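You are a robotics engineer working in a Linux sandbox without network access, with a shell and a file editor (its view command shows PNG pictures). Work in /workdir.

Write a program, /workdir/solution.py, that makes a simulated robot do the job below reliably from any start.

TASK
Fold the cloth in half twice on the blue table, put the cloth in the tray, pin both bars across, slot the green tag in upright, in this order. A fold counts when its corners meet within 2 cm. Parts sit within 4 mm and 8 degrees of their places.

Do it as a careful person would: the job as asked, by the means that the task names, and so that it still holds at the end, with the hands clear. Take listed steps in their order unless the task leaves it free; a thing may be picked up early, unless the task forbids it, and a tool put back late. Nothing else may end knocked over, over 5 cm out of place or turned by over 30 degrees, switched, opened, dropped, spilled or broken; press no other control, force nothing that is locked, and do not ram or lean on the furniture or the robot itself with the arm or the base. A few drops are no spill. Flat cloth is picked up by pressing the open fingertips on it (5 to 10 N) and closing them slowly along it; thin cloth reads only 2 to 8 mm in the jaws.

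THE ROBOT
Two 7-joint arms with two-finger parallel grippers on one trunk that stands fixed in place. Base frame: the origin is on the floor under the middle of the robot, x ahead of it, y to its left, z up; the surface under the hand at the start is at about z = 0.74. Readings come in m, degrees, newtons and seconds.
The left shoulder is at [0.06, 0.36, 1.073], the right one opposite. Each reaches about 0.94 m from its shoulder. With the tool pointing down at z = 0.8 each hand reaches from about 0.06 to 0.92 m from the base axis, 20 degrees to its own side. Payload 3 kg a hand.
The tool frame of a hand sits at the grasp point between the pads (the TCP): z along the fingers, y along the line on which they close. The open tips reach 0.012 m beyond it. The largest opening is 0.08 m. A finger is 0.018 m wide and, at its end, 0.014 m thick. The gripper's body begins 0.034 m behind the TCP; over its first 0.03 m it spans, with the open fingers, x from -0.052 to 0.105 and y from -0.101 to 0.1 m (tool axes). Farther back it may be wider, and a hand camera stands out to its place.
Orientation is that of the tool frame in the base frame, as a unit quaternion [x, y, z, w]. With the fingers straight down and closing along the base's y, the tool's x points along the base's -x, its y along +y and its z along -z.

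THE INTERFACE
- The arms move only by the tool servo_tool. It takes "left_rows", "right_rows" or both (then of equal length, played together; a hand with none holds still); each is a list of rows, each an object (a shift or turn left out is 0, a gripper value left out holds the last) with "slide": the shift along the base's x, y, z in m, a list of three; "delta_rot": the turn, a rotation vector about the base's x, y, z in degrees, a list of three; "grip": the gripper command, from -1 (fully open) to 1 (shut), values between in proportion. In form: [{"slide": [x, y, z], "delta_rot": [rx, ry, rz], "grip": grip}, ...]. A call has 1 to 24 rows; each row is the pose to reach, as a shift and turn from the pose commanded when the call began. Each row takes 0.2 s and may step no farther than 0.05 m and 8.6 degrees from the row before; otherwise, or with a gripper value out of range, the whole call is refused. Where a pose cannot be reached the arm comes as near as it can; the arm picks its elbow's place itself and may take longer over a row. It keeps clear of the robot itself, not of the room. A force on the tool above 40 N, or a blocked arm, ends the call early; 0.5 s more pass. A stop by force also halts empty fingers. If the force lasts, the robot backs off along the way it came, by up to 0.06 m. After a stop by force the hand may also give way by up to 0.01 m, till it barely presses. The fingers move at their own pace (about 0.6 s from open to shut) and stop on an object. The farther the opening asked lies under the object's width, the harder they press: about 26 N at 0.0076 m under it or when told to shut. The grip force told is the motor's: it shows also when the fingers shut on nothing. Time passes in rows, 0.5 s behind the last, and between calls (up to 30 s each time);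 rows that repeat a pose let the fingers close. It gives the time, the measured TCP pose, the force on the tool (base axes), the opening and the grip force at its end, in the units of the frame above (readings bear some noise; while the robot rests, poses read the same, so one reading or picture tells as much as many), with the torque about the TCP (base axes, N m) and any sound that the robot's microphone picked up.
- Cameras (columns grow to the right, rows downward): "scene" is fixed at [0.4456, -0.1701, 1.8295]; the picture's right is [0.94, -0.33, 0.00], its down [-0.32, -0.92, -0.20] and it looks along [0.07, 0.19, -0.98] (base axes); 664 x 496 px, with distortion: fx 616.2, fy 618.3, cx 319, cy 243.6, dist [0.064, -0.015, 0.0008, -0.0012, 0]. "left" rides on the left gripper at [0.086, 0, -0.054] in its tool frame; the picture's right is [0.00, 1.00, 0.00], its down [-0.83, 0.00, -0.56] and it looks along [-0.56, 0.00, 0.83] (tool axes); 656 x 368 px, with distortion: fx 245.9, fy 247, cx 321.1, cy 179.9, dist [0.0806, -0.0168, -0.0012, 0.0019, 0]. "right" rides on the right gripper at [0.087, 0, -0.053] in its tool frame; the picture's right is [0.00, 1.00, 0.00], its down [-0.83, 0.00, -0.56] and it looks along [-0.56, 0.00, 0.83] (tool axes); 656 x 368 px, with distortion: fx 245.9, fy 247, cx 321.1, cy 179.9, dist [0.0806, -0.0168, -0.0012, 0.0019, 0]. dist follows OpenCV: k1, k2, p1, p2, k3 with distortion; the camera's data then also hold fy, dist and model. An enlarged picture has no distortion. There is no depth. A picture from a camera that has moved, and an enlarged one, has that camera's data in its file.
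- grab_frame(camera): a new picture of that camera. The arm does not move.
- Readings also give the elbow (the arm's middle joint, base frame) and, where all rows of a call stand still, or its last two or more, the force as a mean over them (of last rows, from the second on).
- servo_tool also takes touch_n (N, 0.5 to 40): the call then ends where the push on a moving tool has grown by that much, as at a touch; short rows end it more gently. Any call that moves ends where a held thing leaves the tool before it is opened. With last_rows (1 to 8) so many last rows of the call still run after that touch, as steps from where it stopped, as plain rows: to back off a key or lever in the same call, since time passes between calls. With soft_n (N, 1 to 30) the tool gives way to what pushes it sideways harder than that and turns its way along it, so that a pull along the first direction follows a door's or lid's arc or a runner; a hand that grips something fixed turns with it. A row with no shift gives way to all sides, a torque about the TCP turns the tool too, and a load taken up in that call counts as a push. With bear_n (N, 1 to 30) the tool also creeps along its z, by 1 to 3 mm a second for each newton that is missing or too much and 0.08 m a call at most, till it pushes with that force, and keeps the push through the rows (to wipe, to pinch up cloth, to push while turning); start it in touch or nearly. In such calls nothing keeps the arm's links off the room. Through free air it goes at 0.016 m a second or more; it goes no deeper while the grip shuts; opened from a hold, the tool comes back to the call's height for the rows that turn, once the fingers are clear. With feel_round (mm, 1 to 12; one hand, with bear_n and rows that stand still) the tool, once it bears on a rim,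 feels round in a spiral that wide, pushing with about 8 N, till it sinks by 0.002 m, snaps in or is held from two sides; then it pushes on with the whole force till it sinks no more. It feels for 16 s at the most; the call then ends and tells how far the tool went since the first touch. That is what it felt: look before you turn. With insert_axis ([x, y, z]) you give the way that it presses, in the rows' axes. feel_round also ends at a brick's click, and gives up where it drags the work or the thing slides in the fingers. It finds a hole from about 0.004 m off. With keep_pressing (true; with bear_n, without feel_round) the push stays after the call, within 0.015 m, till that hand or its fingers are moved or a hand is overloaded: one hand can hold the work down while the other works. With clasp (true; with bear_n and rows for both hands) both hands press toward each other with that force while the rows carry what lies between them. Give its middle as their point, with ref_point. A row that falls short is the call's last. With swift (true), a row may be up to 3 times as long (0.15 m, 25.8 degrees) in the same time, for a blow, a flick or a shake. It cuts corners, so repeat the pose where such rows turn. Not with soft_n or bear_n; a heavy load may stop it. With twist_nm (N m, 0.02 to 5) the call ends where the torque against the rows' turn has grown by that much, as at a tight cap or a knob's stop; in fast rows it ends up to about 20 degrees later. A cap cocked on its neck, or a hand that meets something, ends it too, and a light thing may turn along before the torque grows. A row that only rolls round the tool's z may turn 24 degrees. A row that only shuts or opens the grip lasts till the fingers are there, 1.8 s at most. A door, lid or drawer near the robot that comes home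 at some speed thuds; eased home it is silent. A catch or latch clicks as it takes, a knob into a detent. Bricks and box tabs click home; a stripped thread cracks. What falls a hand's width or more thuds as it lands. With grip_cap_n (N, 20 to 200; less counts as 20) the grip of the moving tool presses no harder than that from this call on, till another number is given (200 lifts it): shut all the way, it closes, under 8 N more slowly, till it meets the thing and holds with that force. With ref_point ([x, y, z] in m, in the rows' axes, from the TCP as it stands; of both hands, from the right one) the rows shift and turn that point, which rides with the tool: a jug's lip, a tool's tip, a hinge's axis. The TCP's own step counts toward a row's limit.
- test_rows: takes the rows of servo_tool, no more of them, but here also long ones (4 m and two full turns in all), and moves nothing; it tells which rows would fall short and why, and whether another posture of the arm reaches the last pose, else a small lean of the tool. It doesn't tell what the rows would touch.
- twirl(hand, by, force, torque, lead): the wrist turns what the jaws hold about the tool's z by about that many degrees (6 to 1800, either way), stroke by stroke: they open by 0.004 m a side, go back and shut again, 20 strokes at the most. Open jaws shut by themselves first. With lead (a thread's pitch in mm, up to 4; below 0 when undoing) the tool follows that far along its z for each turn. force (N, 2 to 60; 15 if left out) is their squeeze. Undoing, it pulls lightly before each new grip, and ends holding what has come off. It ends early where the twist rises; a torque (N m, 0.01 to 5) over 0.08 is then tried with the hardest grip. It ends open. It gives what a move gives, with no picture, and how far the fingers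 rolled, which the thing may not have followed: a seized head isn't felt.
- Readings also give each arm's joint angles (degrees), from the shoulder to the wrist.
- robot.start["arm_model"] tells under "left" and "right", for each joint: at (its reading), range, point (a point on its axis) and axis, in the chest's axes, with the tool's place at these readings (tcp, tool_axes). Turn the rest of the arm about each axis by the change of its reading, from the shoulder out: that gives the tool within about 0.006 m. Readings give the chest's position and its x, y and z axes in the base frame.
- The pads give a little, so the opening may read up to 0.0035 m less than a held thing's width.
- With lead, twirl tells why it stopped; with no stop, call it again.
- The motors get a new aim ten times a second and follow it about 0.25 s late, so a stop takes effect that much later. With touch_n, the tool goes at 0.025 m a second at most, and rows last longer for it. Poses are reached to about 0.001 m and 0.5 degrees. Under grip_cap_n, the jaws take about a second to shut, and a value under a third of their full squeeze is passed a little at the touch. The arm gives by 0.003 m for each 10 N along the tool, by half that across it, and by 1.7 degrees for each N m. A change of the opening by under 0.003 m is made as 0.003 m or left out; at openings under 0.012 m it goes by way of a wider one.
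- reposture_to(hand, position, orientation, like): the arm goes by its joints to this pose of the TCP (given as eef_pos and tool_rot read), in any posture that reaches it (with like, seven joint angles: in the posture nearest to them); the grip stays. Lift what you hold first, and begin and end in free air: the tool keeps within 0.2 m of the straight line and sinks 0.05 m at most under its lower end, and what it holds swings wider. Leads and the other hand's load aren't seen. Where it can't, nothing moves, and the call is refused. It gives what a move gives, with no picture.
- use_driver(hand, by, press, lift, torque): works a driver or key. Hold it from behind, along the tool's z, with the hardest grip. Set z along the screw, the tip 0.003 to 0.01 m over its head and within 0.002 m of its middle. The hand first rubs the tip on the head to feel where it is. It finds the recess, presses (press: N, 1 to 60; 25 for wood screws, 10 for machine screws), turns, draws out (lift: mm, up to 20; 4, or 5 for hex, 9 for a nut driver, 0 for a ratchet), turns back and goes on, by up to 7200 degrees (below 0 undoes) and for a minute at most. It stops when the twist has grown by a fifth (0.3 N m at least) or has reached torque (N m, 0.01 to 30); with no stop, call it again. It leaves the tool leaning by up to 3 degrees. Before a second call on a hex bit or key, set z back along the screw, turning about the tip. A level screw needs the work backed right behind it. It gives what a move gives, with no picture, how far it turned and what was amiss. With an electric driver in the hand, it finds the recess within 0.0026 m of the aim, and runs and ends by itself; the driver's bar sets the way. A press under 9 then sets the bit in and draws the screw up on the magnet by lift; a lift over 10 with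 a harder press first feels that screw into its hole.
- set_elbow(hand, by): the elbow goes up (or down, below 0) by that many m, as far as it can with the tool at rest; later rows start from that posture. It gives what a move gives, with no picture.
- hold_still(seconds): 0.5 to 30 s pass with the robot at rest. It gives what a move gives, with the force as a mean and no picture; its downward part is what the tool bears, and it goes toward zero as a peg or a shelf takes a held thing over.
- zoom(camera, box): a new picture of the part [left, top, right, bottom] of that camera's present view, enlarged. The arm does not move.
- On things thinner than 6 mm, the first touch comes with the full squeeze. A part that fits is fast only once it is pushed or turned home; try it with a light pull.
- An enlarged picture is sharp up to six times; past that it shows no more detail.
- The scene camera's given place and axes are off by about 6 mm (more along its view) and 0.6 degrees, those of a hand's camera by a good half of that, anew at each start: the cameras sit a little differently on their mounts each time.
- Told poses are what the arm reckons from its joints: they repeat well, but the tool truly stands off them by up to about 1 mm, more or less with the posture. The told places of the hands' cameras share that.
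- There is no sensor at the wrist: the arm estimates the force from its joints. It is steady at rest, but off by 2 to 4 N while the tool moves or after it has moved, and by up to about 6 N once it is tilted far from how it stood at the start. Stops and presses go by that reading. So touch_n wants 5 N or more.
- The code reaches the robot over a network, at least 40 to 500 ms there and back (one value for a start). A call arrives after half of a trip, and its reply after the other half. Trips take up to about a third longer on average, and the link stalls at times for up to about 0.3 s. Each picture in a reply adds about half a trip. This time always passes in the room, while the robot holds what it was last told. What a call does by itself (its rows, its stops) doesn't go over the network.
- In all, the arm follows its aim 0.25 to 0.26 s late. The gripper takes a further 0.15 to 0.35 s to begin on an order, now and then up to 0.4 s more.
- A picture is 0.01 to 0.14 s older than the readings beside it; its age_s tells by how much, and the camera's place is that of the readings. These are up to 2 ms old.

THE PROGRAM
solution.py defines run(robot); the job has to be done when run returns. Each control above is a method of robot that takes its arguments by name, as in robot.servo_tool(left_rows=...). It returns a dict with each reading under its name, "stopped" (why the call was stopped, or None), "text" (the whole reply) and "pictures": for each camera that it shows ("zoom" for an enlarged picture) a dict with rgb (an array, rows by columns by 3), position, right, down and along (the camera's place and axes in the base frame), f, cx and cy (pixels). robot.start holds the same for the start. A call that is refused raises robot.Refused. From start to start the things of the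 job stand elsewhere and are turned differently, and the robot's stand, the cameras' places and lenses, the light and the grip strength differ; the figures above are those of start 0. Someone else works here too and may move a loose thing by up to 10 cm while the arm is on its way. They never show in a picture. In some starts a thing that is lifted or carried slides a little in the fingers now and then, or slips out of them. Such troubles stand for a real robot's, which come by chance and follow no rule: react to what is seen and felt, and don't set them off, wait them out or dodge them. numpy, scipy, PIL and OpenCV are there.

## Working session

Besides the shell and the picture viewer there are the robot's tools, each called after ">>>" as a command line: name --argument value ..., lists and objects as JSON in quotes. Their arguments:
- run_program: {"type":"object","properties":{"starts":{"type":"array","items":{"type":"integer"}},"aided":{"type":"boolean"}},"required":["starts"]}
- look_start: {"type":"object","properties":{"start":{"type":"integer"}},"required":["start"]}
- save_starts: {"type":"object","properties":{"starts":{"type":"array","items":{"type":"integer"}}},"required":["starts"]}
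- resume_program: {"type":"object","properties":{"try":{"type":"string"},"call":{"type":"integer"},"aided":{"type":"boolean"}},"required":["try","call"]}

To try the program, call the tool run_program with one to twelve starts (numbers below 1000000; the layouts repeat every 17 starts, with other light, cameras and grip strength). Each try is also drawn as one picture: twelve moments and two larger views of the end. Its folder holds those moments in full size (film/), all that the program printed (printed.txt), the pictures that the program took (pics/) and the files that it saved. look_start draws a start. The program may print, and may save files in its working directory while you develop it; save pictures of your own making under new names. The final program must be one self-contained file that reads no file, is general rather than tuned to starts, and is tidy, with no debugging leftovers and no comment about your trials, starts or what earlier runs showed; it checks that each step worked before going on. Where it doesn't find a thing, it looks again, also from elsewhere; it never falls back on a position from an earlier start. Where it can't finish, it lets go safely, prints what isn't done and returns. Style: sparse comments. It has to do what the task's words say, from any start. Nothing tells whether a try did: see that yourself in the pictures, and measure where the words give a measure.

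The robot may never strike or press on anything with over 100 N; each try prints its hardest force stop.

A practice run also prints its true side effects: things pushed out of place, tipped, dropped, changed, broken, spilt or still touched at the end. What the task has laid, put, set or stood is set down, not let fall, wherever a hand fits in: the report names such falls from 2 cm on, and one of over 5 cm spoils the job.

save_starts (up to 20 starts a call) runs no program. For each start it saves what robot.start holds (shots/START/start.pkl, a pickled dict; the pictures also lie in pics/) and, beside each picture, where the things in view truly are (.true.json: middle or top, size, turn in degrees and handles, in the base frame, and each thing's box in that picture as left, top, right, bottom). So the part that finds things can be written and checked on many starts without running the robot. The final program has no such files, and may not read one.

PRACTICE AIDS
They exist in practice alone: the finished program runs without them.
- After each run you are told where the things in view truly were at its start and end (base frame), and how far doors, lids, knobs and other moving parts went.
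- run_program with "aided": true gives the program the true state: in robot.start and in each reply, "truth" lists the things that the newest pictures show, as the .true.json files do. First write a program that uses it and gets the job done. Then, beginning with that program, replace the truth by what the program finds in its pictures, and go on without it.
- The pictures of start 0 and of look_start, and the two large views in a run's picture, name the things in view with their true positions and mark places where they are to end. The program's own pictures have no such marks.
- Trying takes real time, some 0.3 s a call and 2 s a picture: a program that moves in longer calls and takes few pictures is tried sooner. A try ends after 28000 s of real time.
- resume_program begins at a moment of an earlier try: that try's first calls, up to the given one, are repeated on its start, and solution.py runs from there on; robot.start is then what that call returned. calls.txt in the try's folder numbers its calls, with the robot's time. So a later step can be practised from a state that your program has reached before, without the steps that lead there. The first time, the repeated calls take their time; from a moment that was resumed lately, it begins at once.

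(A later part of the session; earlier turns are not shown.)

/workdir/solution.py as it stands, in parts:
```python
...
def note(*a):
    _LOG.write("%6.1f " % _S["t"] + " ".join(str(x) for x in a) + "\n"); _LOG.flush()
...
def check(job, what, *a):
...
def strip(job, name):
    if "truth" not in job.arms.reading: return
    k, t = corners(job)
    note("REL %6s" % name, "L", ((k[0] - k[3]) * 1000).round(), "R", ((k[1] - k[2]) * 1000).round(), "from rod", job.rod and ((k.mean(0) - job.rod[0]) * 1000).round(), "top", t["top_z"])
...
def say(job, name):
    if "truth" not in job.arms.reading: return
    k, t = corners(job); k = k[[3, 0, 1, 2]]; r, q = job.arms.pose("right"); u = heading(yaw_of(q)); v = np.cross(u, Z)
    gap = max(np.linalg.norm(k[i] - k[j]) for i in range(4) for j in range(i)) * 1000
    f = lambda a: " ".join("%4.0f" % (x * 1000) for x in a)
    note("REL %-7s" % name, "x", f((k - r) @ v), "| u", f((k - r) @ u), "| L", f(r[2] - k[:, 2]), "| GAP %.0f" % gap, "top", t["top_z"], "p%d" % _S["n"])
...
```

```bash
cd /workdir; sed -n 1,420p src/e_job.py
```

```text
class Job:
    def __init__(self, robot):
        self.arms = Arms(robot)
        self.corner = self.cloth = self.tray = self.tag = self.rod = self.leg = self.back_tip = self.hem = None
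        self.bars = []
        self.offset = ROD_GRIP
        self.to_do = ["fold the cloth twice", "put it in the tray", "pin both bars", "slot the green tag"]

    def spot(self, x, y, z):
        """A place measured from the table's near right corner."""
        return level(self.corner + vec(x, y, 0), z)

    def attempt(self, step, *hands, tries=4):
        """Repeats a step till it works; after a mishap the hands let go and draw back."""
        for _ in range(tries):
            try:
                return step()
            except Mishap as mishap:
                trouble = mishap
                note("MISHAP", step.__name__, mishap)  # dbg
                self.arms.let_go(*hands)
                for hand in hands:
                    self.arms.settle(hand)
        raise GiveUp(trouble)

    # Finding things

    def overviews(self, middle):
        """Wide views of the table: the scene camera's first, then the hands'."""
        arms = self.arms
        arms.home(*HANDS)
        yield arms.view("scene")
        for hand, yaw, offset in (("right", 0, -0.1), ("left", 0, 0.15), ("right", 50, 0), ("left", -50, 0)):
            view = arms.look(hand, level(middle + offset * Y, TABLE), yaw, 10, 0.48)
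            arms.home(hand)
            yield view

    def survey(self):
        middle = vec(0.6, 0, TABLE)
        for view in self.overviews(middle):
            self.corner = find_table(view) if self.corner is None else self.corner
            self.cloth = self.cloth or find_cloth(view, middle - 0.1 * Y, 0.25)
            self.tray = self.tray or find_tray(view, middle + 0.2 * Y, 0.25)
            check(self, "survey")  # dbg
            if self.corner is not None and self.cloth and self.tray:
                return
        raise GiveUp("the table, the cloth and the tray were not all found")

    def calibrate(self, hand):
        """Corrects the hand's camera by three views of the open cloth; gives the last, widest one."""
        arms, side = self.arms, SIDE[hand]
        for _ in range(3):
            middle = self.cloth[0]
            end = middle + side * 0.1 * Y
            views = [arms.look(hand, end, -160 * side, 0, 0.27), arms.look(hand, end, -90 * side, 10, 0.19),
                     arms.look(hand, middle - 0.02 * X, 0, 8, 0.42)]
            self.cloth = find_cloth(views[-1], middle, 0.12) or self.cloth
            mount = find_mount(views, *self.cloth)
            note("mount", hand, mount is not None and (np.degrees(mount[:3]), mount[3:] * 1000))  # dbg
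            if mount is not None:
                arms.mount[hand] = mount
                return views[-1]
        raise GiveUp(f"the {hand} camera could not be checked on the cloth")

    def prepare(self):
        self.survey()
        self.calibrate("left")
        self.arms.home("left")
        view = self.calibrate("right")
        corner = find_table(view)
        if corner is not None and np.linalg.norm(corner - self.corner) < 0.04:
            self.corner = corner
        self.bars = find_bars(view, self.spot(0.38, 0.2, TABLE), 0.2)
        green = find_green(view, self.spot(0.35, 0.35, TAG_TOP), 0.25)
        self.tag = (self.spot(0.3, 0.35, TAG_TOP) if green is None else green.mean(0)), 90
        check(self, "survey")  # dbg

    def locate_tray(self, hand):
        for yaw, distance in ((90, 0.33), (90, 0.42), (30, 0.45)):
            for _ in range(2):
                guess = self.tray[0]
                found = find_tray(self.arms.look(hand, guess, -SIDE[hand] * yaw, 5, distance), guess, 0.13)
                if not found:
                    break
                self.tray = found
                check(self, "tray")  # dbg
                if np.linalg.norm(found[0] - guess) < 0.03:
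                    return
        raise GiveUp("the tray is not to be seen")

    def locate_bar(self, guess, yaw=0):
        """The middle and heading of the loose bar nearest to the robot, and any other one in sight."""
        views = [(guess, yaw, 0.28), (guess, yaw, 0.42), (guess, 60, 0.36),
                 (self.spot(0.25, 0.2, TABLE), 0, 0.45), (self.spot(0.25, 0.5, TABLE), 50, 0.45)]
        for target, yaw, distance in views:
            for _ in range(2):
                view = self.arms.look("right", target, yaw, 5, distance, width=0.08)
                loose = [bar for bar in find_bars(view, target, 0.2) if gap_to(bar[0], self.tray, TRAY) > 0]
                if not loose:
                    break
                nearest, *others = sorted(loose, key=lambda bar: bar[0][0])
                self.bars = others or [bar for bar in self.bars if gap_to(bar[0], nearest, BAR) > 0.01]
                bar = refine_bar(view, *nearest)
                if bar and np.linalg.norm(bar[0] - target) < 0.05 and distance < 0.3:
                    check(self, "bar", *bar)  # dbg
                    return *bar, others
                target, distance = nearest[0], 0.28
        raise GiveUp("a bar is not to be seen")

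    def locate_rod(self):
        """Finds the bar that lies under the cloth by its bare end."""
        middle, course = self.rod
        self.arms.home("left")
        for yaw, distance in ((course, 0.28), (course, 0.36), (course + 40, 0.3)):
            found = find_rod(self.arms.look("right", middle, yaw, 5, distance, width=0.08), middle, course)
            if found:
                self.rod = found
                check(self, "bar", *found)  # dbg
                return
        raise GiveUp("the bar under the cloth is not to be seen")

    def locate_tag(self, hand, guess):
        """The green tag's place and heading, and whether it stands upright."""
        wide = [(self.spot(0.25, y, TAG_TOP), 0.4) for y in (0.3, 0.5)]
        for target, distance in [(guess, 0.2), (guess, 0.32), *wide]:
            for _ in range(3):
                view = self.arms.look(hand, level(target, TAG_TOP), 0, -5, distance, width=0.08)
                green = find_green(view, level(target, TAG_TOP), 0.25)
                if green is None:
                    break
                place = green.mean(0)
                if distance < 0.3 and np.linalg.norm((place - target)[:2]) < 0.03:
                    fallen = find_fallen_tag(view, place)
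                    if fallen:
                        # Only a tag that lies flat keeps its outline when seen from elsewhere.
                        again = find_fallen_tag(self.arms.look(hand, fallen[0], -50 * SIDE[hand], -5, 0.25), place)
                        fallen = fallen if again and np.linalg.norm(again[0] - fallen[0]) < 0.012 else None
                    found = fallen or find_tag(view, place)
                    note("REL tag", found, bool(fallen), [(t["centre"], t["yaw"], t["tilt"]) for t in truths("green tag")])  # dbg
                    if found:
                        return *found, not fallen
                target, distance = place, 0.2
        raise GiveUp("the green tag is not to be seen")

    def cloth_ends(self, width):
        """Brings each hand over its end of the flat cloth; gives the middles of those ends."""
        arms = self.arms
        for _ in range(4):
            middle, yaw = self.cloth
            along = heading(yaw + 90)
            for hand in HANDS:
                arms.rise(hand, 0.85)
            arms.move({hand: (level(middle + SIDE[hand] * 0.15 * along, 0.86), opposed(hand, yaw + 90, 5))
                       for hand in HANDS}, width=0.08, rest=1)
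            views = {hand: arms.view(hand) for hand in HANDS}
            ends = {hand: find_cloth_end(views[hand], middle + SIDE[hand] * CLOTH[1] / 2 * along,
                                         SIDE[hand] * along, width) for hand in HANDS}
            check(self, "ends", ends)  # dbg
            if all(end is not None for end in ends.values()):
                self.cloth = (ends["left"] + ends["right"]) / 2, bearing(ends["left"] - ends["right"]) - 90
                return ends
            arms.home("left")
            self.cloth = find_cloth(arms.look("right", middle, 0, 8, 0.42), middle, 0.15, width) or self.cloth
        raise GiveUp("the cloth does not lie as it should")

    # Handling the bars

    def choose_grip(self, middle, course, others):
        """How far short of a bar's middle the hand can reach it and has room, if anywhere."""
        along, across = heading(course), heading(course + 90)
        for offset in (ROD_GRIP, 0.1):
            point = level(middle - offset * along, BAR_GRIP)
            tips = point + np.outer([-0.023, 0.023], across)
            room = [gap_to(self.tag[0] + np.outer([0, 0.06], X), (point - 0.027 * along, course), (0.19, 0.23)),
                    gap_to(tips, self.tray, TRAY), *(gap_to(tips, bar, BAR) for bar in others)]
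            if np.min(room) > 0.008 and stretch("right", point, facing(course, BAR_PITCH)) < STRETCH:
                return offset
        return None

    def way_out(self, middle, course):
        """How far a bar has to go back along itself to be clear of the tags."""
        tip = middle + BAR[0] / 2 * heading(course) - self.tag[0]
        return min(0.24, max(tip[1] + 0.07, 0) / max(heading(course)[1], 0.5)) * (tip[0] > -0.06)

    def draw_bar(self, middle, course):
        """Slides a bar that cannot be gripped into the open, with both fingertips pressed on its end."""
        arms, along = self.arms, heading(course)
        point = level(middle - 0.095 * along, TABLE + BAR_HEIGHT)
        position, turn = leaning("right", point + 0.012 * Z, facing(wrap(course - 90, 180)), point, along, 26)
        back = -max(self.way_out(middle, course), 0.06) * along
        nearer = -max(np.linalg.norm((point + back - SHOULDER["right"])[:2]) - 0.74, 0) * X
        self.bars.insert(0, (middle + back + nearer, course))
        arms.go("right", position + 0.08 * Z, turn, width=0.02)
        arms.go("right", position + 0.015 * Z, step=0.02)
        arms.go("right", position - 0.003 * Z, step=0.003, touch_n=6)
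        arms.grip(["right"], [None] * 4, bear_n=6)
        arms.trace(["right"], [back, back + nearer], 0.008, bear_n=6)
        arms.rise("right", 0.88)

    def close_on_bar(self, point, turn, width):
        arms = self.arms
        arms.rise("right", point[2] + 0.07)
        arms.go("right", point + 0.07 * Z, turn, width=width)
        arms.go("right", point + 0.025 * Z, step=0.015)
        if not arms.lower("right", point):
            raise Mishap("the fingers met something above the bar")
        arms.grip(["right"], [0], grip_cap_n=200)
        if abs(arms.width("right") - BAR[1]) > 0.004:
            raise Mishap("the bar was missed")

    def bar_slide(self):
        """How far the held bar lies ahead of its place in the right hand, judged by its near hole."""
        position, turn = self.arms.pose("right")
        frame = turn * facing(0, BAR_PITCH).inv()
        expected = position + frame.apply(vec(self.offset - HOLE, 0, TABLE + BAR_HEIGHT - BAR_GRIP))
        hole = find_hole(self.arms.view("right", fingers=False), expected, frame.apply(X), frame.apply(Y))
        note("in hand", None if hole is None else frame.inv().apply(hole - expected) * 1000)  # dbg
        check(self, "held", "right")  # dbg
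        return np.inf if hole is None else (hole - expected) @ frame.apply(X)

    def set_bar_down(self, middle, course):
        """Carries the held bar low over the table, and lays it with its middle at the given place."""
        arms = self.arms
        position, turn = arms.pose("right")
        point = level(middle - self.offset * heading(course), BAR_GRIP)
        self.bars.insert(0, (level(middle, TABLE + BAR_HEIGHT), course))
        turn = spin(Z, course - yaw_of(turn)) * turn
        arms.go("right", self.spot(0.16, 0.2, max(position[2], 0.86)), turn, step=0.03)
        arms.settle("right", 12)
        arms.go("right", level(point, position[2]), step=0.03)
        arms.go("right", point + 0.03 * Z, step=0.02)
        arms.lower("right", point)
        arms.grip(["right"], [0.04])
        arms.trace(["right"], [0.025 * Z, 0.06 * heading(course) + 0.105 * Z], 0.025)

    def take_bar(self):
        """Lifts a loose bar by its near end and brings it round the tags into the open.

        Gives the slide that the camera reads for a bar that has not slid.
        """
        arms = self.arms
        for _ in range(4):
            guess = min((bar[0] for bar in self.bars), key=lambda middle: middle[0], default=self.spot(0.38, 0.2, TABLE))
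            middle, course, others = self.locate_bar(guess)
            course = 70 + wrap(course - 70, 180)
            self.offset = self.choose_grip(middle, course, others)
            note("grip", self.offset, others)  # dbg
            if self.offset:
                break
            self.draw_bar(middle, course)
        else:
            raise GiveUp("a bar lies where it cannot be gripped")
        self.bars.insert(0, (middle, course))
        point = level(middle - self.offset * heading(course), BAR_GRIP)
        self.close_on_bar(point, facing(course, BAR_PITCH), 0.033)
        slide = self.bar_slide()
        if abs(slide) > 0.008:
            raise Mishap("the bar was moved")
        arms.shift(["right"], 0.04 * Z, step=0.01)
        arms.trace(["right"], [-self.way_out(middle, course) * heading(course),
                               self.spot(0.16, 0.11, BAR_GRIP) - point], 0.025)
        self.bars.pop(0)
        return slide

    # The first fold

    def check_cloth_held(self):
        if not all(0.001 < self.arms.width(hand) < 0.012 for hand in HANDS):
            raise Mishap("the cloth is not in both hands")

    def pinch_midline(self):
        """Gathers both ends of the midline; the jaws stand a little askew, as the cloth's corners do."""
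        arms = self.arms
        ends, course = self.cloth_ends(CLOTH[0]), self.cloth[1] + 90
        arms.move({hand: (level(ends[hand] - SIDE[hand] * 0.026 * heading(course), TABLE + 0.022),
                          opposed(hand, course - 7, 5)) for hand in HANDS}, step=0.025, width=0.044)
        for hand in HANDS:
            arms.shift([hand], -0.014 * Z, step=0.002, touch_n=5)
        arms.grip(HANDS, [0.044, 0.044, *np.linspace(0.044, 0, 9), 0, 0], bear_n=5, grip_cap_n=40)
        self.check_cloth_held()
        arms.move({hand: (arms.place(hand) + 0.045 * Z, opposed(hand, course, 5)) for hand in HANDS}, step=0.012)
        arms.shift(HANDS, 0.085 * Z, step=0.012)
        self.check_cloth_held()

    def pinch_fold(self, ends):
        """Takes the folded strip up again by its fold, sliding the fingers up to it from outside."""
        arms, yaw = self.arms, self.cloth[1]
        across, along = heading(yaw), heading(yaw + 90)
        arms.move({hand: (level(ends[hand] - 0.056 * across - SIDE[hand] * 0.033 * along, TABLE + 0.067),
                          opposed(hand, yaw + 90, 5)) for hand in HANDS}, width=0.04)
        arms.trace(HANDS, [-0.05 * Z, 0.01 * across - 0.05 * Z], 0.01)
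        arms.grip(HANDS, [0.03, 0.02, 0.01, 0], grip_cap_n=40)
        self.check_cloth_held()
        arms.trace(HANDS, [0.1 * t * across + 0.123 * (1 - (1 - t) ** 1.3) * Z for t in np.linspace(0.1, 1, 10)], 0.013)
        self.check_cloth_held()
        way = arms.place("left") - arms.place("right")
        slack = (CLOTH[1] - 0.066) * unit(way) - way
        if slack @ way > 0.002:
            arms.move({hand: (arms.place(hand) + SIDE[hand] * 0.45 * slack, arms.turn(hand)) for hand in HANDS}, step=0.01)

    def drape(self, middle, yaw):
        """Lays the cloth that hangs by its fold down as a strip, trailing the hems so that none curls."""
        arms, paths = self.arms, {}
        start = level(middle + 0.1 * heading(yaw), TABLE + 0.139)
        arms.swing(HANDS, arms.between(), start, yaw + 90 - bearing(arms.place("left") - arms.between()), pace=3)
        chain = spin(Z, yaw).apply([(0, 0, -0.012), (-0.045, 0, -0.026), (-0.08, 0, -0.037), (-0.15, 0, -0.119)])
        for hand in HANDS:
            paths[hand] = [(*leaning(hand, point, opposed(hand, yaw + 90, 5), point), None)
                           for point in arms.place(hand) + walk(chain, 0.01)]
        self.cloth = middle, yaw
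        arms.play(paths)
        arms.grip(HANDS, [0.04, 0.04])
        arms.shift(HANDS, 0.1 * Z, step=0.025)
        strip(self, "draped")  # dbg

    def fold_lengthwise(self):
        self.pinch_midline()
        self.drape(self.spot(0.23, 0.22, TABLE), 0)

    # The second fold

    def lay_out_rod(self):
        """Lays a bar across the table's near edge, to fold the strip over."""
        self.arms.home("left")
        self.take_bar()
        place = self.spot(0.052, 0.233, TABLE + BAR_HEIGHT)
        self.set_bar_down(place, 0)
        self.arms.settle("right")
        middle, course, _ = self.locate_bar(place - 0.02 * X)
        self.rod = middle, wrap(course, 180)
        if np.linalg.norm(middle - place) > 0.015 or abs(self.rod[1]) > 3:
            self.bars.insert(0, self.rod)
            raise Mishap("the bar does not lie where it was put")

    def drape_over_rod(self):
        """Lays the strip across the rod, a little off its middle, till it lies so."""
        aim, bias = vec(EDGE - ROD_GRIP - CLOTH[0] / 4, -ROD_LEAD, 0), vec(0.005, 0, 0)
        for again in range(5):
            ends = self.cloth_ends(CLOTH[0] / 2)
            middle, course = self.rod
            miss = spin(Z, -course).apply(self.cloth[0] - middle) - aim
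            note("REL strip miss", np.round(miss[:2] * 1000, 1), "yaw", round(self.cloth[1] - course, 1))  # dbg
            if abs(miss[0]) < 0.012 and abs(miss[1]) < 0.007 and abs(self.cloth[1] - course) < 4:
                return
            bias -= 0.5 * np.clip(miss, -0.01, 0.01) * (again > 0)
            self.pinch_fold(ends)
            self.drape(middle + spin(Z, course).apply(aim + bias), course)
            self.locate_rod()
        raise GiveUp("the strip does not come to lie right over the bar")

    def rod_axes(self):
        """The way the held rod points, and the way that the cloth is laid down across it."""
        course = yaw_of(self.arms.turn("right"))
        return heading(course), heading(course - 90)

    def leg_tip(self, side, length):
        """Where a leg's corners hang, if it is that long and that far ahead of the rod."""
        along, ahead = self.rod_axes()
        return self.arms.place("right") + EDGE * along + side * ahead - length * Z

    def level_rod(self):
        """Tilts the right hand till the rod, which may have sagged in the fingers, is level."""
        arms, length = self.arms, self.offset + BAR[0] / 2
        position, (along, ahead) = arms.place("right"), self.rod_axes()
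        tip = position + length * along + (TABLE - BAR_GRIP) * Z
        arms.grip(["left"], [0.06, 0.06])
        arms.rise("left", position[2] + 0.03)
        arms.go("left", position + (SPAN + 0.17) * along + 0.04 * Z, facing(bearing(-along), BAR_PITCH))
        for _ in range(4):
            sag = find_sag(arms.look("left", tip - 0.09 * Z, bearing(-along), -30, 0.24), tip, ahead)
            note("REL sag", round(sag * 1000, 1))  # dbg
            check(self, "held", "right")  # dbg
            if abs(sag) < 0.004:
                return
            arms.go("right", position, spin(ahead, np.clip(np.degrees(sag / length), -2, 8)) * arms.turn("right"))
        raise Mishap("the rod does not come level")

    def measure_leg(self):
        """How far the front leg hangs below the hand, by a low view and one from above."""
        arms, usual = self.arms, self.leg_tip(0.019, 0.198)
        position, (along, _) = arms.place("right"), self.rod_axes()
        views = [arms.look("left", usual, bearing(-along), -30, 0.26, True)]
        say(self, "A")  # dbg
        arms.go("left", position + (SPAN + 0.11) * along + 0.03 * Z, facing(bearing(-along), BAR_PITCH))
        arms.go("left", position + SPAN * along + 0.03 * Z, rest=2)
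        views.append(arms.zoom("left", usual))
        tips = [find_leg_tip(view, usual, along) for view in views]
        slopes = [(tip - view.eye) @ along / (view.eye - tip)[2] for tip, view in zip(tips, views)]
        length = (position - usual)[2] + (tips[1] - tips[0]) @ along / (slopes[0] - slopes[1])
        note("REL leg", round(length * 1000, 1))  # dbg
        if not 0.15 < length < 0.25:
            raise Mishap("the cloth does not hang as it should")
        return length

    def clamp(self):
        """Levels the rod and measures the cloth on it; then the left hand grips the rod through the cloth."""
        arms = self.arms
        self.level_rod()
        self.leg = self.measure_leg()
        arms.shift(["left"], -0.026 * Z, step=0.013)
        arms.grip(["left"], [*np.repeat([0.048, 0.04, 0.035, 0.031, 0.028], 2), 0], grip_cap_n=40)
        if abs(arms.width("left") - BAR[1] - 0.003) > 0.005:
            raise Mishap("the left hand missed the rod")
        usual, along = self.leg_tip(-0.025, LEGS - self.leg), self.rod_axes()[0]
        self.back_tip = (find_leg_tip(arms.zoom("left", usual), usual, along) - arms.place("right")) @ along
        say(self, "C")  # dbg
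        note("REL back", np.round(self.back_tip * 1000, 1))  # dbg

    def unclamp(self):
        arms, along = self.arms, self.rod_axes()[0]
        arms.grip(["left"], [0.044])
        arms.trace(["left"], [0.014 * along + 0.02 * Z, 0.07 * along + 0.09 * Z], 0.025)

    def grip_rod(self):
        arms = self.arms
        middle, course = self.rod
        self.offset = ROD_GRIP
        point, turn = level(middle - ROD_GRIP * heading(course), BAR_GRIP), facing(course, BAR_PITCH)
```

```bash
cd /workdir; sed -n 420,720p src/e_job.py; cat src/f_run.py; cat src/dbg.py
```

```text
        point, turn = level(middle - ROD_GRIP * heading(course), BAR_GRIP), facing(course, BAR_PITCH)
        arms.home("left")
        arms.go("right", level(middle + 0.07 * heading(course), 0.92), turn, width=0.04)
        arms.settle("right")
        self.close_on_bar(point, turn, 0.04)
        if abs(self.bar_slide()) > 0.008:
            raise Mishap("the rod was moved")

    def lift_strip(self):
        """Lifts the rod with the strip hanging over it."""
        arms = self.arms
        self.drape_over_rod()
        try:
            self.grip_rod()
            arms.go("right", level(arms.place("right"), HANG), step=0.012)
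        except Mishap:
            arms.let_go("right")
            self.locate_rod()
            raise

    def present_rod(self):
        """Brings the cloth on the rod over the bare table, where the left hand takes the rod's tip."""
        position, turn = self.arms.pose("right")
        self.arms.swing(["right"], position, self.spot(0.09, 0.13, position[2]), 90 - yaw_of(turn), pace=5)
        self.arms.settle("right", 12)
        say(self, "turned")  # dbg
        self.attempt(self.clamp)

    def hang_on_rod(self):
        self.attempt(self.lay_out_rod, "right", tries=6)
        self.attempt(self.lift_strip, *HANDS)
        self.arms.swing(["right"], np.zeros(3), 0.12 * X, 0)
        self.arms.settle("right", 12)

    def trail(self, length, floor, depth):
        """Lands a hanging leg and drags it, sinking by that depth, till its hem lies flat."""
        ahead = self.rod_axes()[1]
        touch = (floor + length - self.arms.place("right")[2]) * Z
        self.arms.trace(HANDS, [touch + 0.009 * Z, touch + 0.04 * ahead - 0.58 * depth * Z, touch + 0.07 * ahead - depth * Z])

    def lay_front_leg(self, floor):
        arms, (along, ahead) = self.arms, self.rod_axes()
        self.trail(self.leg, floor, 0.019 if self.leg > 0.186 else 0.015)
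        say(self, "drag")  # dbg
        for pull in (0.012, 0.03, 0.045):
            arms.trace(HANDS, [pull * ahead, (pull - 0.033) * ahead], 0.01)
            near = level(self.leg_tip(0, 0), floor + 0.001)
            self.hem = find_hem(arms.zoom("left", near), near, along)
            if self.hem is not None:
                return
        raise GiveUp("the hem is not seen where it was laid")

    def lay_back_leg(self, floor):
        """Lands the back leg behind the front one's hem, and drags it on till their corners meet."""
        arms, length, hem = self.arms, LEGS - self.leg, self.hem.mean(0)
        position, (along, ahead) = arms.place("right"), self.rod_axes()
        say(self, "hover")  # dbg
        note("REL hem", ((self.hem - position) @ np.array([ahead, along]).T * 1000).round().tolist())  # dbg
        start = ((hem - position) @ ahead - 0.026) * ahead + (floor + length + 0.012 - position[2]) * Z
        side = np.clip((hem - position) @ along - self.back_tip - 0.005, -0.022, 0.02) * along
        arms.trace(HANDS, [start, start + side], 0.01)
        self.trail(length, floor, 0.026)
        for unseen, give in ((0.015, 0), (0, 0.005)):
            say(self, "trailed")  # dbg
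            corner = find_upper_hem(arms.zoom("left", hem), hem - 0.012 * ahead, along)
            behind = unseen if corner is None else (hem - corner) @ ahead
            note("BACK", self.hem.tolist(), floor)  # dbg
            note("REL behind", corner is not None, round(behind * 1000), "side", round(side @ along * 1000))  # dbg
            if behind < 0.01:
                break
            arms.shift(HANDS, min(behind - 0.001 - give, 0.035) * ahead, step=0.005, rest=1)
        say(self, "dragged")  # dbg

    def lay(self, floor, room=np.inf):
        """Lays the hanging cloth down folded, and leans the fold forward as far as there is room."""
        arms, ahead = self.arms, self.rod_axes()[1]
        self.lay_front_leg(floor)
        self.lay_back_leg(floor)
        position, reach = arms.place("right"), LEGS - self.leg - 0.046
        onward = max(min(self.hem.mean(0) @ ahead + reach, room) - position @ ahead, 0) * ahead
        arms.trace(HANDS, [(TABLE + 0.085 - position[2]) * Z, onward + (TABLE + 0.068 - position[2]) * Z])
        arms.shift(HANDS, -0.014 * Z, step=0.005, touch_n=8)
        say(self, "laid")  # dbg
        self.unclamp()

    def check_corners(self):
        """The left hand looks down on the corners; gives how far apart they lie."""
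        along, ahead = self.rod_axes()
        view = self.arms.look("left", self.hem[0] + 0.015 * ahead, bearing(-along), 0, 0.2, True)
        note("HEM", self.hem.tolist())  # dbg
        say(self, "free")  # dbg
        corners = find_corners(view, self.hem, along)
        if corners is None:
            return np.inf
        note("REL estimate", round(np.linalg.norm(corners[:, None] - corners, axis=2).max() * 1000, 1))  # dbg
        return np.linalg.norm(corners[:, None] - corners, axis=2).max()

    def fold_crosswise(self):
        """Lays the cloth down from the rod, again if its corners do not meet."""
        arms = self.arms
        for slack in SLACKS:
            self.present_rod()
            arms.swing(HANDS, np.zeros(3), np.clip(0.44 - arms.place("right")[0], -0.04, 0) * X, 0)
            self.lay(TABLE)
            arms.shift(["right"], vec(0.016, 0, -0.025), step=0.012)
            if self.check_corners() < MEET + slack - 0.001:
                return
            arms.home("left")
            self.attempt(self.take_up, "right")
        raise GiveUp("the cloth's corners do not meet")

    def take_up(self):
        """Lifts the folded cloth with the rod short of the fold, so that the front leg hangs longer."""
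        arms = self.arms
        if not arms.holds("right"):
            self.locate_rod()
            self.grip_rod()
        position, (along, ahead) = arms.place("right"), self.rod_axes()
        position = level(position + ((self.hem.mean(0) - position) @ ahead + 0.138) * ahead, TABLE + 0.03)
        self.rod = level(position + self.offset * along, TABLE + BAR_HEIGHT), bearing(along)
        arms.go("right", position, step=0.006)
        self.lift_rod(HANG)

    def lift_rod(self, height):
        """Lifts the rod on a curve back over the corners, which then have least way to slide."""
        arms, (along, ahead) = self.arms, self.rod_axes()
        overhang = (self.hem.mean(0) - arms.place("right")) @ along - EDGE + 0.005
        arms.shift(["right"], np.clip(overhang, -0.02, 0.03) * along, step=0.006)
        say(self, "pushed")  # dbg
        rise = (height - arms.place("right")[2]) * Z
        arms.trace(["right"], [0.12 * rise, 0.4 * rise - 0.03 * ahead, 0.72 * rise - 0.08 * ahead, rise - 0.11 * ahead])

    def lay_in_tray(self):
        arms = self.arms
        for _ in range(3):
            middle, yaw = self.tray
            goal = level(middle + spin(Z, yaw).apply(vec(-0.106, 0.065 - EDGE, 0)), HANG + 0.02)
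            arms.swing(HANDS, arms.place("right"), goal, yaw + 90 - yaw_of(arms.turn("right")))
            seen = find_tray(arms.view("left"), middle, 0.13)
            note("REL tray now", seen and (seen[0] - middle) * 1000)  # dbg
            if not seen or np.linalg.norm(seen[0] - middle) < 0.01:
                break
            self.tray = seen
        self.lay(TABLE + 0.004, middle @ self.rod_axes()[1] + PINS[1] - 0.02)
        note("REL rod in tray", np.round((arms.place("right") - middle) * 1000))  # dbg

    def stow(self):
        """Moves the folded cloth into the tray, again if the corners do not meet there, and draws the rod out."""
        arms = self.arms
        arms.home("left")
        self.attempt(self.take_up, "right")
        self.locate_tray("left")
        for slack in SLACKS:
            self.present_rod()
            self.lay_in_tray()
            if self.check_corners() < MEET + slack - 0.001:
                break
            arms.home("left")
            self.lift_rod(HANG + 0.02)
        else:
            raise GiveUp("the cloth's corners do not meet in the tray")
        arms.shift(["right"], -0.19 * self.rod_axes()[0], step=0.012)
        if self.check_corners() > MEET + 0.006:
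            raise GiveUp("the fold came apart as the bar was drawn out")
        arms.home("left")

    # Pinning and tagging

    def push_home(self, hand, seat, loose, play):
        """Lowers the held part into its seat; if it lands on a rim, it is tried all round, first along `loose`."""
        arms, height = self.arms, self.arms.place(hand)[2]
        for i, j in sorted(product(range(-2, 3), range(-1, 2)), key=lambda hop: hop[0] ** 2 + 1.5 * hop[1] ** 2):
            point = seat + 0.003 * (i * loose + j * np.cross(Z, loose))
            arms.rise(hand, height)
            arms.go(hand, level(point, height), rest=1)
            arms.lower(hand, point - 0.002 * Z, 0.003, 6)
            note("seat", (arms.place(hand) - seat) * 1000)  # dbg
            if arms.place(hand)[2] < seat[2] + play:
                return point
        return None

    def pin_bar(self, pins):
        """Sets a loose bar on the pair of pins that stands this far from the tray's middle."""
        arms = self.arms
        still = self.take_bar()
        self.locate_tray("left")
        arms.home("left")
        middle, course = self.tray[0] + pins * heading(self.tray[1]), self.tray[1] + 90
        along, turn = heading(course), facing(course, BAR_PITCH)
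        seat = level(middle - self.offset * along, BAR_GRIP + RIM - TABLE)
        arms.go("right", level(arms.place("right"), seat[2] + 0.045), turn)
        arms.go("right", seat + 0.045 * Z, rest=1)
        slide = self.bar_slide() - still
        if abs(slide) < 0.008:
            arms.go("right", seat - slide * along + 0.028 * Z, step=0.01)
            point = self.push_home("right", seat - slide * along, along, 0.004)
            if point is not None:
                arms.grip(["right"], [0.034, 0.034])
                middle = level(point + (self.offset + slide) * along, RIM)
                if is_pinned(arms.look("right", middle, course - 90, -10, 0.27, width=0.08), middle, course):
                    return
                self.close_on_bar(point, turn, 0.04)
            arms.rise("right", seat[2] + 0.045)
        self.set_bar_down(self.spot(0.1, 0.21, TABLE), 90)
        raise Mishap("the bar did not go onto its pins")

    def pin_bars(self):
        with suppress(Mishap):
            self.set_bar_down(self.spot(0.1, 0.21, TABLE), 90)
        for pins in PINS:
            self.attempt(lambda: self.pin_bar(pins), "right", tries=7)

    def take_standing_tag(self, hand, top, course):
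        """Lifts the tag by its faces; gives the hand's shift and turn over a pocket that faces the robot."""
        arms, yaw = self.arms, -90 * SIDE[hand]
        arms.go(hand, top + 0.05 * Z, facing(yaw + wrap(course - 90, 180)), width=0.03)
        arms.lower(hand, level(top, TAG_GRIP), force=6)
        arms.grip([hand], [0.012, 0])
        if not 0.001 < arms.width(hand) < 2 * TAG_THICKNESS:
            raise Mishap("the tag was missed")
        arms.shift([hand], 0.06 * Z, step=0.008)
        return np.zeros(3), facing(yaw)

    def take_fallen_tag(self, middle, course):
        """Slides the tag into the open, and there takes it by its edges with the hand leaning forward."""
        arms, clearing = self.arms, self.spot(0.15, 0.2, TABLE)
        for _ in range(4):
            if np.linalg.norm(middle - clearing) < 0.05 and abs(course) < 30:
                break
            arms.go("right", middle + 0.1 * Z, facing(90), width=0)
            arms.go("right", middle + 0.03 * Z, step=0.02)
            arms.go("right", middle + 0.005 * Z, step=0.003, touch_n=5)
            arms.grip(["right"], [None] * 4, bear_n=6)
            arms.go("right", level(clearing, arms.place("right")[2]), step=0.006, bear_n=6)
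            arms.go("right", arms.place("right"), facing(90 - np.clip(course, -90, 150)), bear_n=6)
            middle, course, _ = self.locate_tag("right", clearing)
        point = middle + 0.023 * heading(course)
        arms.go("right", point + 0.08 * Z, facing(course, 40), width=0.064)
        arms.go("right", point + 0.025 * Z, step=0.02)
        arms.go("right", point + 0.005 * Z, step=0.002, touch_n=5)
        arms.shift(["right"], 0.0015 * Z)
        arms.grip(["right"], [0.056, 0])
        if abs(arms.width("right") - TAG[0]) > 0.005:
            raise Mishap("the tag was missed")
        height = arms.place("right")[2] - TABLE - TAG_THICKNESS / 2
        arms.go("right", level(point, TAG_GRIP + 0.06), step=0.01)
        return -height * X, facing(0, -50)

    def slot_tag(self):
        arms, stand = self.arms, self.tag[0]
        pocket = self.tray[0] + POCKET * heading(self.tray[1])
        hand = min(HANDS, key=lambda h: max(stretch(h, level(p, TAG_GRIP), facing(0)) for p in (stand, pocket)))
        arms.home(*HANDS)
        self.locate_tray(hand)
        square = spin(Z, self.tray[1])
        pocket = level(self.tray[0] + square.apply(POCKET * X), TAG_GRIP - 0.001)
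        place, course, upright = self.locate_tag(hand, stand)
        self.tag = place, course
        if upright:
            shift, turn = self.take_standing_tag(hand, place, course)
        else:
            arms.home(hand)
            hand = "right"
            shift, turn = self.take_fallen_tag(place, course)
        seat, turn, position = pocket + square.apply(shift), square * turn, arms.place(hand)
        arms.go(hand, vec(seat[0] + 0.02, min(position[1], seat[1]), position[2]), turn, step=0.03)
        arms.go(hand, level(seat, position[2]), step=0.03)
        arms.go(hand, seat + 0.055 * Z, step=0.01, rest=2)
        check(self, "held", hand)  # dbg
        if self.push_home(hand, seat, square.apply(X), 0.025) is None:
            arms.rise(hand, position[2])
            arms.go(hand, self.spot(0.15, 0.25, position[2]))
            raise Mishap("the tag did not go into its pocket")
        arms.grip([hand], [arms.width(hand) + 0.018] * 2)
        place, course, upright = self.locate_tag(hand, pocket)
        self.tag = place, course
        if not upright or np.linalg.norm((place - pocket)[:2]) > 0.007:
            raise Mishap("the tag does not stand in its pocket")

    def work(self):
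        self.prepare()
        self.attempt(self.fold_lengthwise, *HANDS)
        self.hang_on_rod()
        self.fold_crosswise()
        self.to_do.pop(0)
        self.stow()
        self.to_do.pop(0)
        self.pin_bars()
        self.to_do.pop(0)
        self.attempt(self.slot_tag, *HANDS, tries=7)
        self.to_do.pop(0)


def run(robot):
    job = Job(robot)
    try:
        job.work()
    except (GiveUp, Mishap, robot.Refused) as trouble:
        print(f"Not done: {', '.join(job.to_do)} ({trouble}).")
        with suppress(robot.Refused):
            job.arms.let_go(*HANDS)
    else:
        print("Done.")
    with suppress(Mishap, robot.Refused):
        job.arms.home(*HANDS)


import pickle
np.set_printoptions(precision=2, suppress=True, linewidth=200)
_LOG = open("log.txt", "w")
_S = dict(n=0, truth=[], t=0)
def note(*a):
    _LOG.write("%6.1f " % _S["t"] + " ".join(str(x) for x in a) + "\n"); _LOG.flush()
def moved(arms, rows, stop):
    _S["t"] = arms.reading["time_s"]; _S["truth"] = arms.reading.get("truth") or []
    note("  mv", " | ".join("%s %s w%.1f F%s J%s" % (h[0], (arms.pose(h)[0] * 1000).round(1), arms.width(h) * 1000, np.round(arms.reading[h + "_wrist_force"]).astype(int), np.round(arms.reading[h + "_joint angles"]).astype(int)) for h in rows), ("STOP " + stop[:80]) if stop else "")
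    if stop == "out of reach": note("STOP", [l for l in arms.reading["text"].split("\n") if "reach" in l], [arms.reading[h + "_joint angles"] for h in rows])
def saw(arms, camera, reply, name=""):
    _S["n"] += 1; _S["truth"] = reply.get("truth") or []
    pic = reply["pictures"].get("zoom") or reply["pictures"][camera]
    base = "%03d_%s%s" % (_S["n"], camera[0], name); note("  pic", base)
    cv2.imwrite(base + ".png", pic["rgb"][:, :, ::-1])
    pickle.dump(dict(pic, rgb=None, truth=_S["truth"], mount=arms.mount.get(camera), gains=arms.gains[camera], poses={h: arms.pose(h) for h in HANDS}, widths={h: arms.width(h) for h in HANDS}), open(base + ".pkl", "wb"))
def truths(name): return [t for t in _S["truth"] if t["name"] == name]
def check(job, what, *a):
    mm = lambda p, q: ((np.array(p) - q)[:2] * 1000).round(1)
    if what in ("survey", "tray") and job.tray:
        for t in truths("tray"):
            if "top" in t: note("ERR tray", mm(job.tray[0], t["top"]), round(job.tray[1] - t["yaw"] - 90, 2))
    if what in ("survey", "tag") and job.tag:
        for t in truths("green tag"): note("ERR tag", mm(job.tag[0], t["centre"]), round(wrap(job.tag[1] - t["yaw"], 180), 1))
    if what == "survey":
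        note("survey", job.corner, job.cloth, job.tray, job.tag, job.bars)
        for t in truths("blue table"): note("ERR corner", job.corner is not None and mm(job.corner, vec(*t["top"]) - vec(0.299, 0.665, 0)))
    if what == "bar":
        for t in truths("keeper bar"):
            if np.linalg.norm(mm(a[0], t["centre"])) < 30: note("ERR bar", mm(a[0], t["centre"]), round(wrap(a[1] - t["yaw"], 180), 1))
    if what == "held":
        p, q = job.arms.pose(a[0]); yaw = bearing(q.apply(Y)) - 90
        for t in truths("keeper bar") + truths("green tag"):
            d = spin(Z, -yaw).apply(vec(*t["centre"]) - p)
            if abs(d[1]) < 0.02 and np.linalg.norm(d) < 0.13: note("HELD", t["name"], (d * 1000).round(1), "yaw", round(wrap(t["yaw"] - yaw, 180), 1), "tilt", t["tilt"], t["foot_top_z"])
    if what == "ends":
        for t in truths("cloth"):
            k = np.array(t["own_corners"]); k = k[np.argsort(-k[:, 1])]
            note("ERR ends", [None if a[0][h] is None else mm(a[0][h], q.mean(0)) for h, q in zip(HANDS, (k[:2], k[2:]))])
def corners(job):
    for cam in (None, "left", "right", "scene"):
        if cam: job.arms.view(cam)
        for t in truths("cloth"): return np.array(t["own_corners"]), t
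def strip(job, name):
    if "truth" not in job.arms.reading: return
    k, t = corners(job)
    note("REL %6s" % name, "L", ((k[0] - k[3]) * 1000).round(), "R", ((k[1] - k[2]) * 1000).round(), "from rod", job.rod and ((k.mean(0) - job.rod[0]) * 1000).round(), "top", t["top_z"])
def flat(job, name):
    if "truth" not in job.arms.reading: return
    k, t = corners(job); l, r = job.arms.pose("left")[0], job.arms.pose("right")[0]; f = lambda a: ((a) * 1000).round().astype(int)
    note("FLAT %6s" % name, "L in/out", f(level(k[0] - l, k[0][2] - TABLE)), f(level(k[3] - l, k[3][2] - TABLE)), "R", f(level(k[1] - r, k[1][2] - TABLE)), f(level(k[2] - r, k[2][2] - TABLE)), "h", f(l[2] - TABLE))
def say(job, name):
    if "truth" not in job.arms.reading: return
    k, t = corners(job); k = k[[3, 0, 1, 2]]; r, q = job.arms.pose("right"); u = heading(yaw_of(q)); v = np.cross(u, Z)
    gap = max(np.linalg.norm(k[i] - k[j]) for i in range(4) for j in range(i)) * 1000
    f = lambda a: " ".join("%4.0f" % (x * 1000) for x in a)
    note("REL %-7s" % name, "x", f((k - r) @ v), "| u", f((k - r) @ u), "| L", f(r[2] - k[:, 2]), "| GAP %.0f" % gap, "top", t["top_z"], "p%d" % _S["n"])
class Counted:
    def __init__(s, robot): s.r = robot; s.n = 0; s.start = robot.start; s.Refused = robot.Refused; s.last = robot.start
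    def __getattr__(s, name):
        def call(**k):
            s.n += 1; s.last = getattr(s.r, name)(**k); return s.last
        return call
def ckey(r): return "/workdir/ck/%.1f_%.4f_%.4f.pkl" % (r["time_s"], r["left_eef_pos"][0], r["right_eef_pos"][1])
def steps(robot, job, plan):
    import glob
    first = 0
    if robot.start["time_s"] > 0:
        name, state, arms = pickle.load(open(min(glob.glob(ckey(robot.start).split("_")[0] + "_*"), key=lambda f: np.abs(np.array(f[:-4].split("_")[1:], float) - np.array(ckey(robot.start)[:-4].split("_")[1:], float)).sum()), "rb")); first = [p[0] for p in plan].index(name)
        job.__dict__.update(state); job.arms.__dict__.update(arms); note("RESUMED", name)
    for name, step in plan[first:]:
        if robot.n:
            job.arms.reading = robot.hold_still(seconds=0.5)
            pickle.dump((name, {k: v for k, v in job.__dict__.items() if k != "arms"}, {k: v for k, v in job.arms.__dict__.items() if k not in ("robot", "reading")}), open(ckey(robot.last), "wb"))
        note("STEP", name, "call", robot.n); step()
```

```bash
cd /workdir; cat > final.sh <<'E'
#!/bin/bash
cd /workdir; cat src/a_base.py src/b_see.py src/c_find.py src/d_arms.py src/e_job.py src/f_run.py | grep -v '# dbg$' > solution.py; python -m py_compile solution.py; grep -n "note(\|say(\|check(self\|strip(\|dbg\|DBG" solution.py
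E
chmod +x final.sh; ./final.sh; wc -l solution.py; cat lg.sh seg.sh; python3 t_pairs.py 105; ls tries | tail -10
```

```text
1127:    def lift_strip(self):
1406 solution.py
#!/bin/bash
# lg.sh runprefix [regex]
for d in /workdir/runs/$1*; do echo "== $(basename $d)"; grep -E "${2:-REL|STEP|MISHAP|CRASH|Mishap|GiveUp|Error|STOP [^s]|limit|left the}" $d/log.txt | sed 's/np.float64//g;s/array//g;s/  */ /g' | cut -c1-${W:-170}; done
#!/bin/bash
# seg.sh run t0 t1 [filter-out]
awk -v a=$2 -v b=$3 '$1>=a && $1<=b' /workdir/runs/$1/log.txt | grep -vE "${4:-hole score|hem mark|end width|^ *[0-9.]* bar 0|rod score|^ *[0-9.]* tray 0}" | sed 's/np.float64//g;s/array//g;s/  */ /g;s/\[ /[/g' | cut -c1-${W:-170}
105_116 | [0,8 -2,4 m-1.8 s1.0] 194/138 b(11,2) f(0,-13) > b(6,2) f(8,-16) o(-9,2) G18 | 207/117 b(7,4) f(-5,-11) > b(1,8) f(2,-14) o(-8,1) G14
105_117 | [0,8 -2,3 m4. s26.5] 196/142 b(9,-1) f(-2,-18) > b(6,-1) f(1,-21) o(15,6) G26 | 194/137 b(16,-15) f(-7,-12) > b(14,-12) f(3,-19) o(5,5) G25 | 197/141 b(18,-18) f(-11,-3) > b(19,-14) f(-1,-7) o(5,-2) G24 | 193/137 b(20,-21) f(-12,-5) > b(21,-15) f(0,-8) o(8,-3) G26
105_118 | [1,8 -2,4 m-3.3 s1.0] 192/137 b(11,0) f(-2,-12) > b(8,2) f(5,-13) o(-5,3) G14 | 208/122 b(9,4) f(-1,-13) > b(2,4) f(7,-16) o(-17,4) G22 | 224/108 b(13,-3) f(-6,-8) > b(8,-1) f(0,-9) o(-9,-7) G21
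105_119 | [1,6 0,2 m0.6 s-0.5] 192/137 b(10,10) f(-1,-4) > b(5,8) f(5,-5) o(-9,-2) G14 | 192/135 b(12,7) f(-4,5) > b(6,10) f(2,-2) o(-6,-6) G14
105_121 | [2,7 -2,6 m-3.2 s-1.5] 191/134 b(10,3) f(-1,-14) > b(7,2) f(4,-16) o(6,6) G18 | 194/140 b(13,-1) f(-5,-10) > b(11,0) f(0,-17) o(15,8) G27 | 192/135 b(10,1) f(-2,-19) > b(5,3) f(4,-21) o(6,7) G22 | 196/136 b(8,3) f(0,-18) > b(6,5) f(4,-26) o(12,2) G26
105_122 | [1,7 -2,2 m4.1 s1.5] 189/151 b(18,-8) f(-6,-10) > b(16,-5) f(9,-16) o(-2,20) G33 | 192/136 b(18,-7) f(-14,4) > b(16,-6) f(-2,-2) o(-6,5) G18 | 193/137 b(18,-8) f(-15,6) > b(14,-7) f(-9,1) o(-4,-2) G17
105_123 | [2,7 -2,4 m3.8 s1.5] 193/139 b(9,3) f(-1,-12) > b(6,1) f(4,-16) o(-7,1) G17 | 194/137 b(8,1) f(-2,-16) > b(6,-3) f(-2,-22) o(-6,9) G22 | 194/136 b(6,-2) f(2,-24) > b(3,-2) f(6,-29) o(2,18) G35ls: cannot access 'tries': No such file or directory
```

```bash
cd /workdir; W=150 ./seg.sh 105_start120 60 180 "pic|hole|ERR" | cut -c1-150 | tail -70
```

```text
 77.1 mv l [529.2 20.6 920.6] w40.3 F[2 0 0] J[13 19 25 118 -16 48 -42] 
 80.4 mv l [419.9 504.8 1049.5] w79.9 F[1 0 1] J[-22 -27 0 149 0 58 -22] 
 81.2 mv r [528.7 -282.7 879.8] w40.2 F[1 0 0] J[34 8 -23 142 -3 32 -76] 
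 84.5 mv r [681.1 -171.5 958.4] w79.9 F[0 0 0] J[42 30 -30 97 18 62 6] 
 84.5 bar 0.58
 84.5 bar 0.52
 84.5 grip 0.085 [(([0.8 , -0.19, 0.76]), 99.0)]
 88.2 mv r [701.4 -258.4 825.3] w32.6 F[0 0 -1] J[16 37 -9 104 18 39 -95] 
 89.5 mv r [703.2 -259.6 780.6] w32.6 F[-1 -1 0] J[15 42 -7 103 19 36 -96] 
 91.2 mv r [700.6 -259.4 755.8] w32.6 F[0 0 0] J[14 45 -6 102 19 33 -96] 
 92.5 mv r [700.6 -259.5 755.8] w21.6 F[0 0 1] J[14 45 -6 102 19 33 -96] 
 92.5 in hand [2. 1. 0.]
 92.5 HELD keeper bar [84.5 -1. -7.8] yaw -0.4 tilt 0 [0.74, 0.756]
 94.2 mv r [700.3 -259.2 794.8] w21.6 F[1 1 -1] J[15 40 -7 104 18 36 -95] 
 96.7 mv r [507.4 -241.4 795.2] w21.6 F[0 0 -2] J[19 19 -2 144 23 17 -96] 
 99.7 mv r [509.7 -150.6 860.4] w21.6 F[1 0 -1] J[61 14 -34 142 13 21 16] 
 100.8 mv r [510. -150.5 860.9] w21.6 F[0 1 -1] J[51 13 -24 142 7 21 21] STOP settle
 102.7 mv r [509.9 -151. 860.8] w21.6 F[-1 0 -1] J[11 12 13 142 -13 22 36] STOP settle
 104.7 mv r [315.4 -118.1 794.5] w21.6 F[0 0 -1] J[38 10 -3 162 -48 4 82] 
 105.5 mv r [316.2 -118.3 785.4] w21.6 F[-2 -1 -1] J[41 13 -7 161 -52 2 86] 
 107.3 mv r [316.6 -117.4 756.6] w21.6 F[0 0 0] J[54 21 -20 157 -62 -4 98] 
 108.5 mv r [316.6 -117.1 755.4] w39.6 F[0 1 0] J[54 22 -20 156 -62 -4 98] 
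 110.1 mv r [375.5 -117. 861.2] w39.6 F[-1 0 -1] J[23 0 14 160 -12 16 48] 
 111.0 mv r [375.9 -117.1 879.3] w39.6 F[0 -1 -2] J[24 -4 14 160 -8 20 45] 
 112.2 mv r [365.8 -118. 958.2] w79.7 F[0 -1 -2] J[28 -15 10 153 8 46 32] 
 112.2 bar 0.64
 112.2 bar 0.07
 116.4 mv l [579. 18.6 859.9] w79.9 F[1 1 0] J[14 32 21 108 -21 46 -42] | r [580.2 -281.6 859.6] w79.7 F[0 0 -1] J[11 17 -2 132 -8 33 -74] 
 116.4 end width 132
 116.4 end width 133
 116.4 REL strip miss [128.5 10.9] yaw 0.2
 118.2 mv l [518.7 11. 807.1] w40.0 F[1 0 0] J[18 32 20 118 -25 37 -34] | r [519.8 -273. 807.4] w39.6 F[0 -1 -1] J[13 18 -2 142 -12 22 -68] 
 120.0 mv l [528.5 11.2 757.3] w40.0 F[0 0 1] J[19 40 17 114 -28 34 -33] | r [529.5 -273.2 757.2] w39.6 F[-1 0 0] J[13 27 -3 138 -13 16 -67] 
 121.8 mv l [528.7 11.6 757.2] w2.2 F[0 -1 1] J[19 40 17 114 -28 34 -33] | r [529.6 -273.2 757.2] w2.1 F[-1 0 0] J[13 27 -3 138 -13 16 -67] 
 125.0 mv l [628.3 12.1 879.7] w2.2 F[1 1 -1] J[14 37 21 96 -21 53 -45] | r [629.5 -272.7 880.5] w2.1 F[0 0 -1] J[9 21 1 121 -8 40 -74] 
 125.8 mv l [628.8 15.4 879.5] w2.2 F[2 -2 -1] J[14 36 21 97 -20 53 -45] | r [629.2 -276.4 880.5] w2.1 F[1 3 -1] J[8 21 1 121 -8 39 -75] 
 128.2 mv l [552.4 3.5 878.7] w2.2 F[0 -2 0] J[15 28 23 111 -20 47 -40] | r [552.5 -288.3 879.4] w2.1 F[1 2 -1] J[8 10 1 137 -10 33 -73] 
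 133.0 mv l [401.8 2.6 760.3] w2.2 F[2 -2 2] J[26 30 18 132 -31 26 -20] | r [402.5 -288.3 760.5] w2.1 F[1 2 0] J[20 18 -11 160 -26 4 -55] 
 134.6 mv l [402. 3.3 760. ] w40.2 F[0 1 0] J[26 30 18 132 -31 26 -20] | r [402.4 -288.8 760.5] w40.0 F[1 -1 -1] J[20 18 -11 160 -26 4 -55] 
 136.0 mv l [401.4 3.9 859.7] w40.2 F[0 0 0] J[19 15 27 136 -18 36 -29] | r [402.6 -288.8 860.4] w40.0 F[0 0 -1] J[15 -6 -4 164 -14 23 -66] 
 136.0 REL draped L [2. 7. -2.] R [-1. 4. -1.] from rod [112. -25. -14.] top 0.771
 137.2 mv l [401.3 4. 920.2] w40.2 F[2 1 -1] J[17 7 30 135 -10 43 -35] 
 140.6 mv l [420.9 504.4 1049.9] w79.9 F[1 0 1] J[-21 -27 0 149 0 58 -22] 
 141.4 mv r [402.1 -288.9 879.7] w40.0 F[0 0 0] J[16 -10 -4 164 -12 27 -67] 
 144.6 mv r [387.8 -117.8 958.4] w79.9 F[1 0 -2] J[19 -12 17 150 9 47 29] 
 144.6 rod score 0.37
 148.5 mv l [450.8 7. 859.9] w79.9 F[1 0 0] J[16 20 26 129 -21 38 -32] | r [451.6 -292.2 859.8] w79.9 F[-1 0 0] J[11 0 -1 156 -11 25 -70] 
 148.5 end width 130
 148.5 end width 133
 148.5 REL strip miss [3.2 -2.6] yaw -1.1
 150.1 mv l [451.4 7.2 920.4] w79.9 F[2 0 -1] J[14 12 30 129 -14 45 -37] 
 154.1 mv l [420.9 503.8 1049.6] w79.9 F[1 1 0] J[-23 -27 1 149 1 58 -22] 
 157.3 mv r [470.6 -113.6 919.3] w40.0 F[0 -2 -1] J[21 1 10 145 -7 29 37] 
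 158.9 mv r [316.1 -116.5 826.5] w40.0 F[0 0 0] J[26 2 13 166 -28 8 66] 
 160.3 mv r [316.5 -116.7 780.2] w40.0 F[0 0 0] J[36 14 -3 159 -58 2 90] 
 161.9 mv r [316.2 -117.1 755.2] w40.0 F[1 -1 0] J[46 21 -14 155 -70 -2 103] 
 163.1 mv r [316.1 -117.1 755.2] w21.7 F[1 -1 0] J[46 21 -14 155 -70 -2 103] 
 163.1 in hand [2. 0.75 0. ]
 163.1 HELD keeper bar [85.9 -1.5 -7.2] yaw -1.0 tilt 0 [0.74, 0.756]
 165.5 mv r [316.5 -116.7 858.6] w0.0 F[0 0 -1] J[28 -6 16 167 -9 14 51] STOP stopped in row 9 (right hand): the held thing left the tool; the command
 166.9 mv r [316.5 -116.9 858.2] w34.0 F[0 0 -1] J[27 -6 16 167 -9 14 51] 
 167.8 mv r [316.4 -117. 880.5] w34.0 F[0 0 -1] J[30 -12 15 168 -3 19 47] 
 169.3 mv l [418.6 504.7 1050.6] w79.9 F[2 0 1] J[-23 -27 1 149 0 58 -22] 
 170.7 mv r [386.3 -114.9 958.3] w79.9 F[1 0 0] J[31 -12 6 150 6 46 31] 
 170.7 rod score 0.42
 172.3 mv r [358.8 -115.9 1032.7] w79.9 F[0 -1 -1] J[31 -24 6 148 6 59 33] 
 172.3 rod score 0.41
 174.7 mv r [384.8 -129.2 976.1] w79.9 F[0 -1 -1] J[34 -15 1 149 0 51 -5] 
 174.7 rod score 0.41
 174.7 CRASH ~~~~^^ | File "solution.py", line 1262, in hang_on_rod | self.attempt(self.lift_strip, *HANDS) | ~~~~~~~~~~~~^^^^^^^^^^^^^^^^^^^^^^^^^ | 
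```

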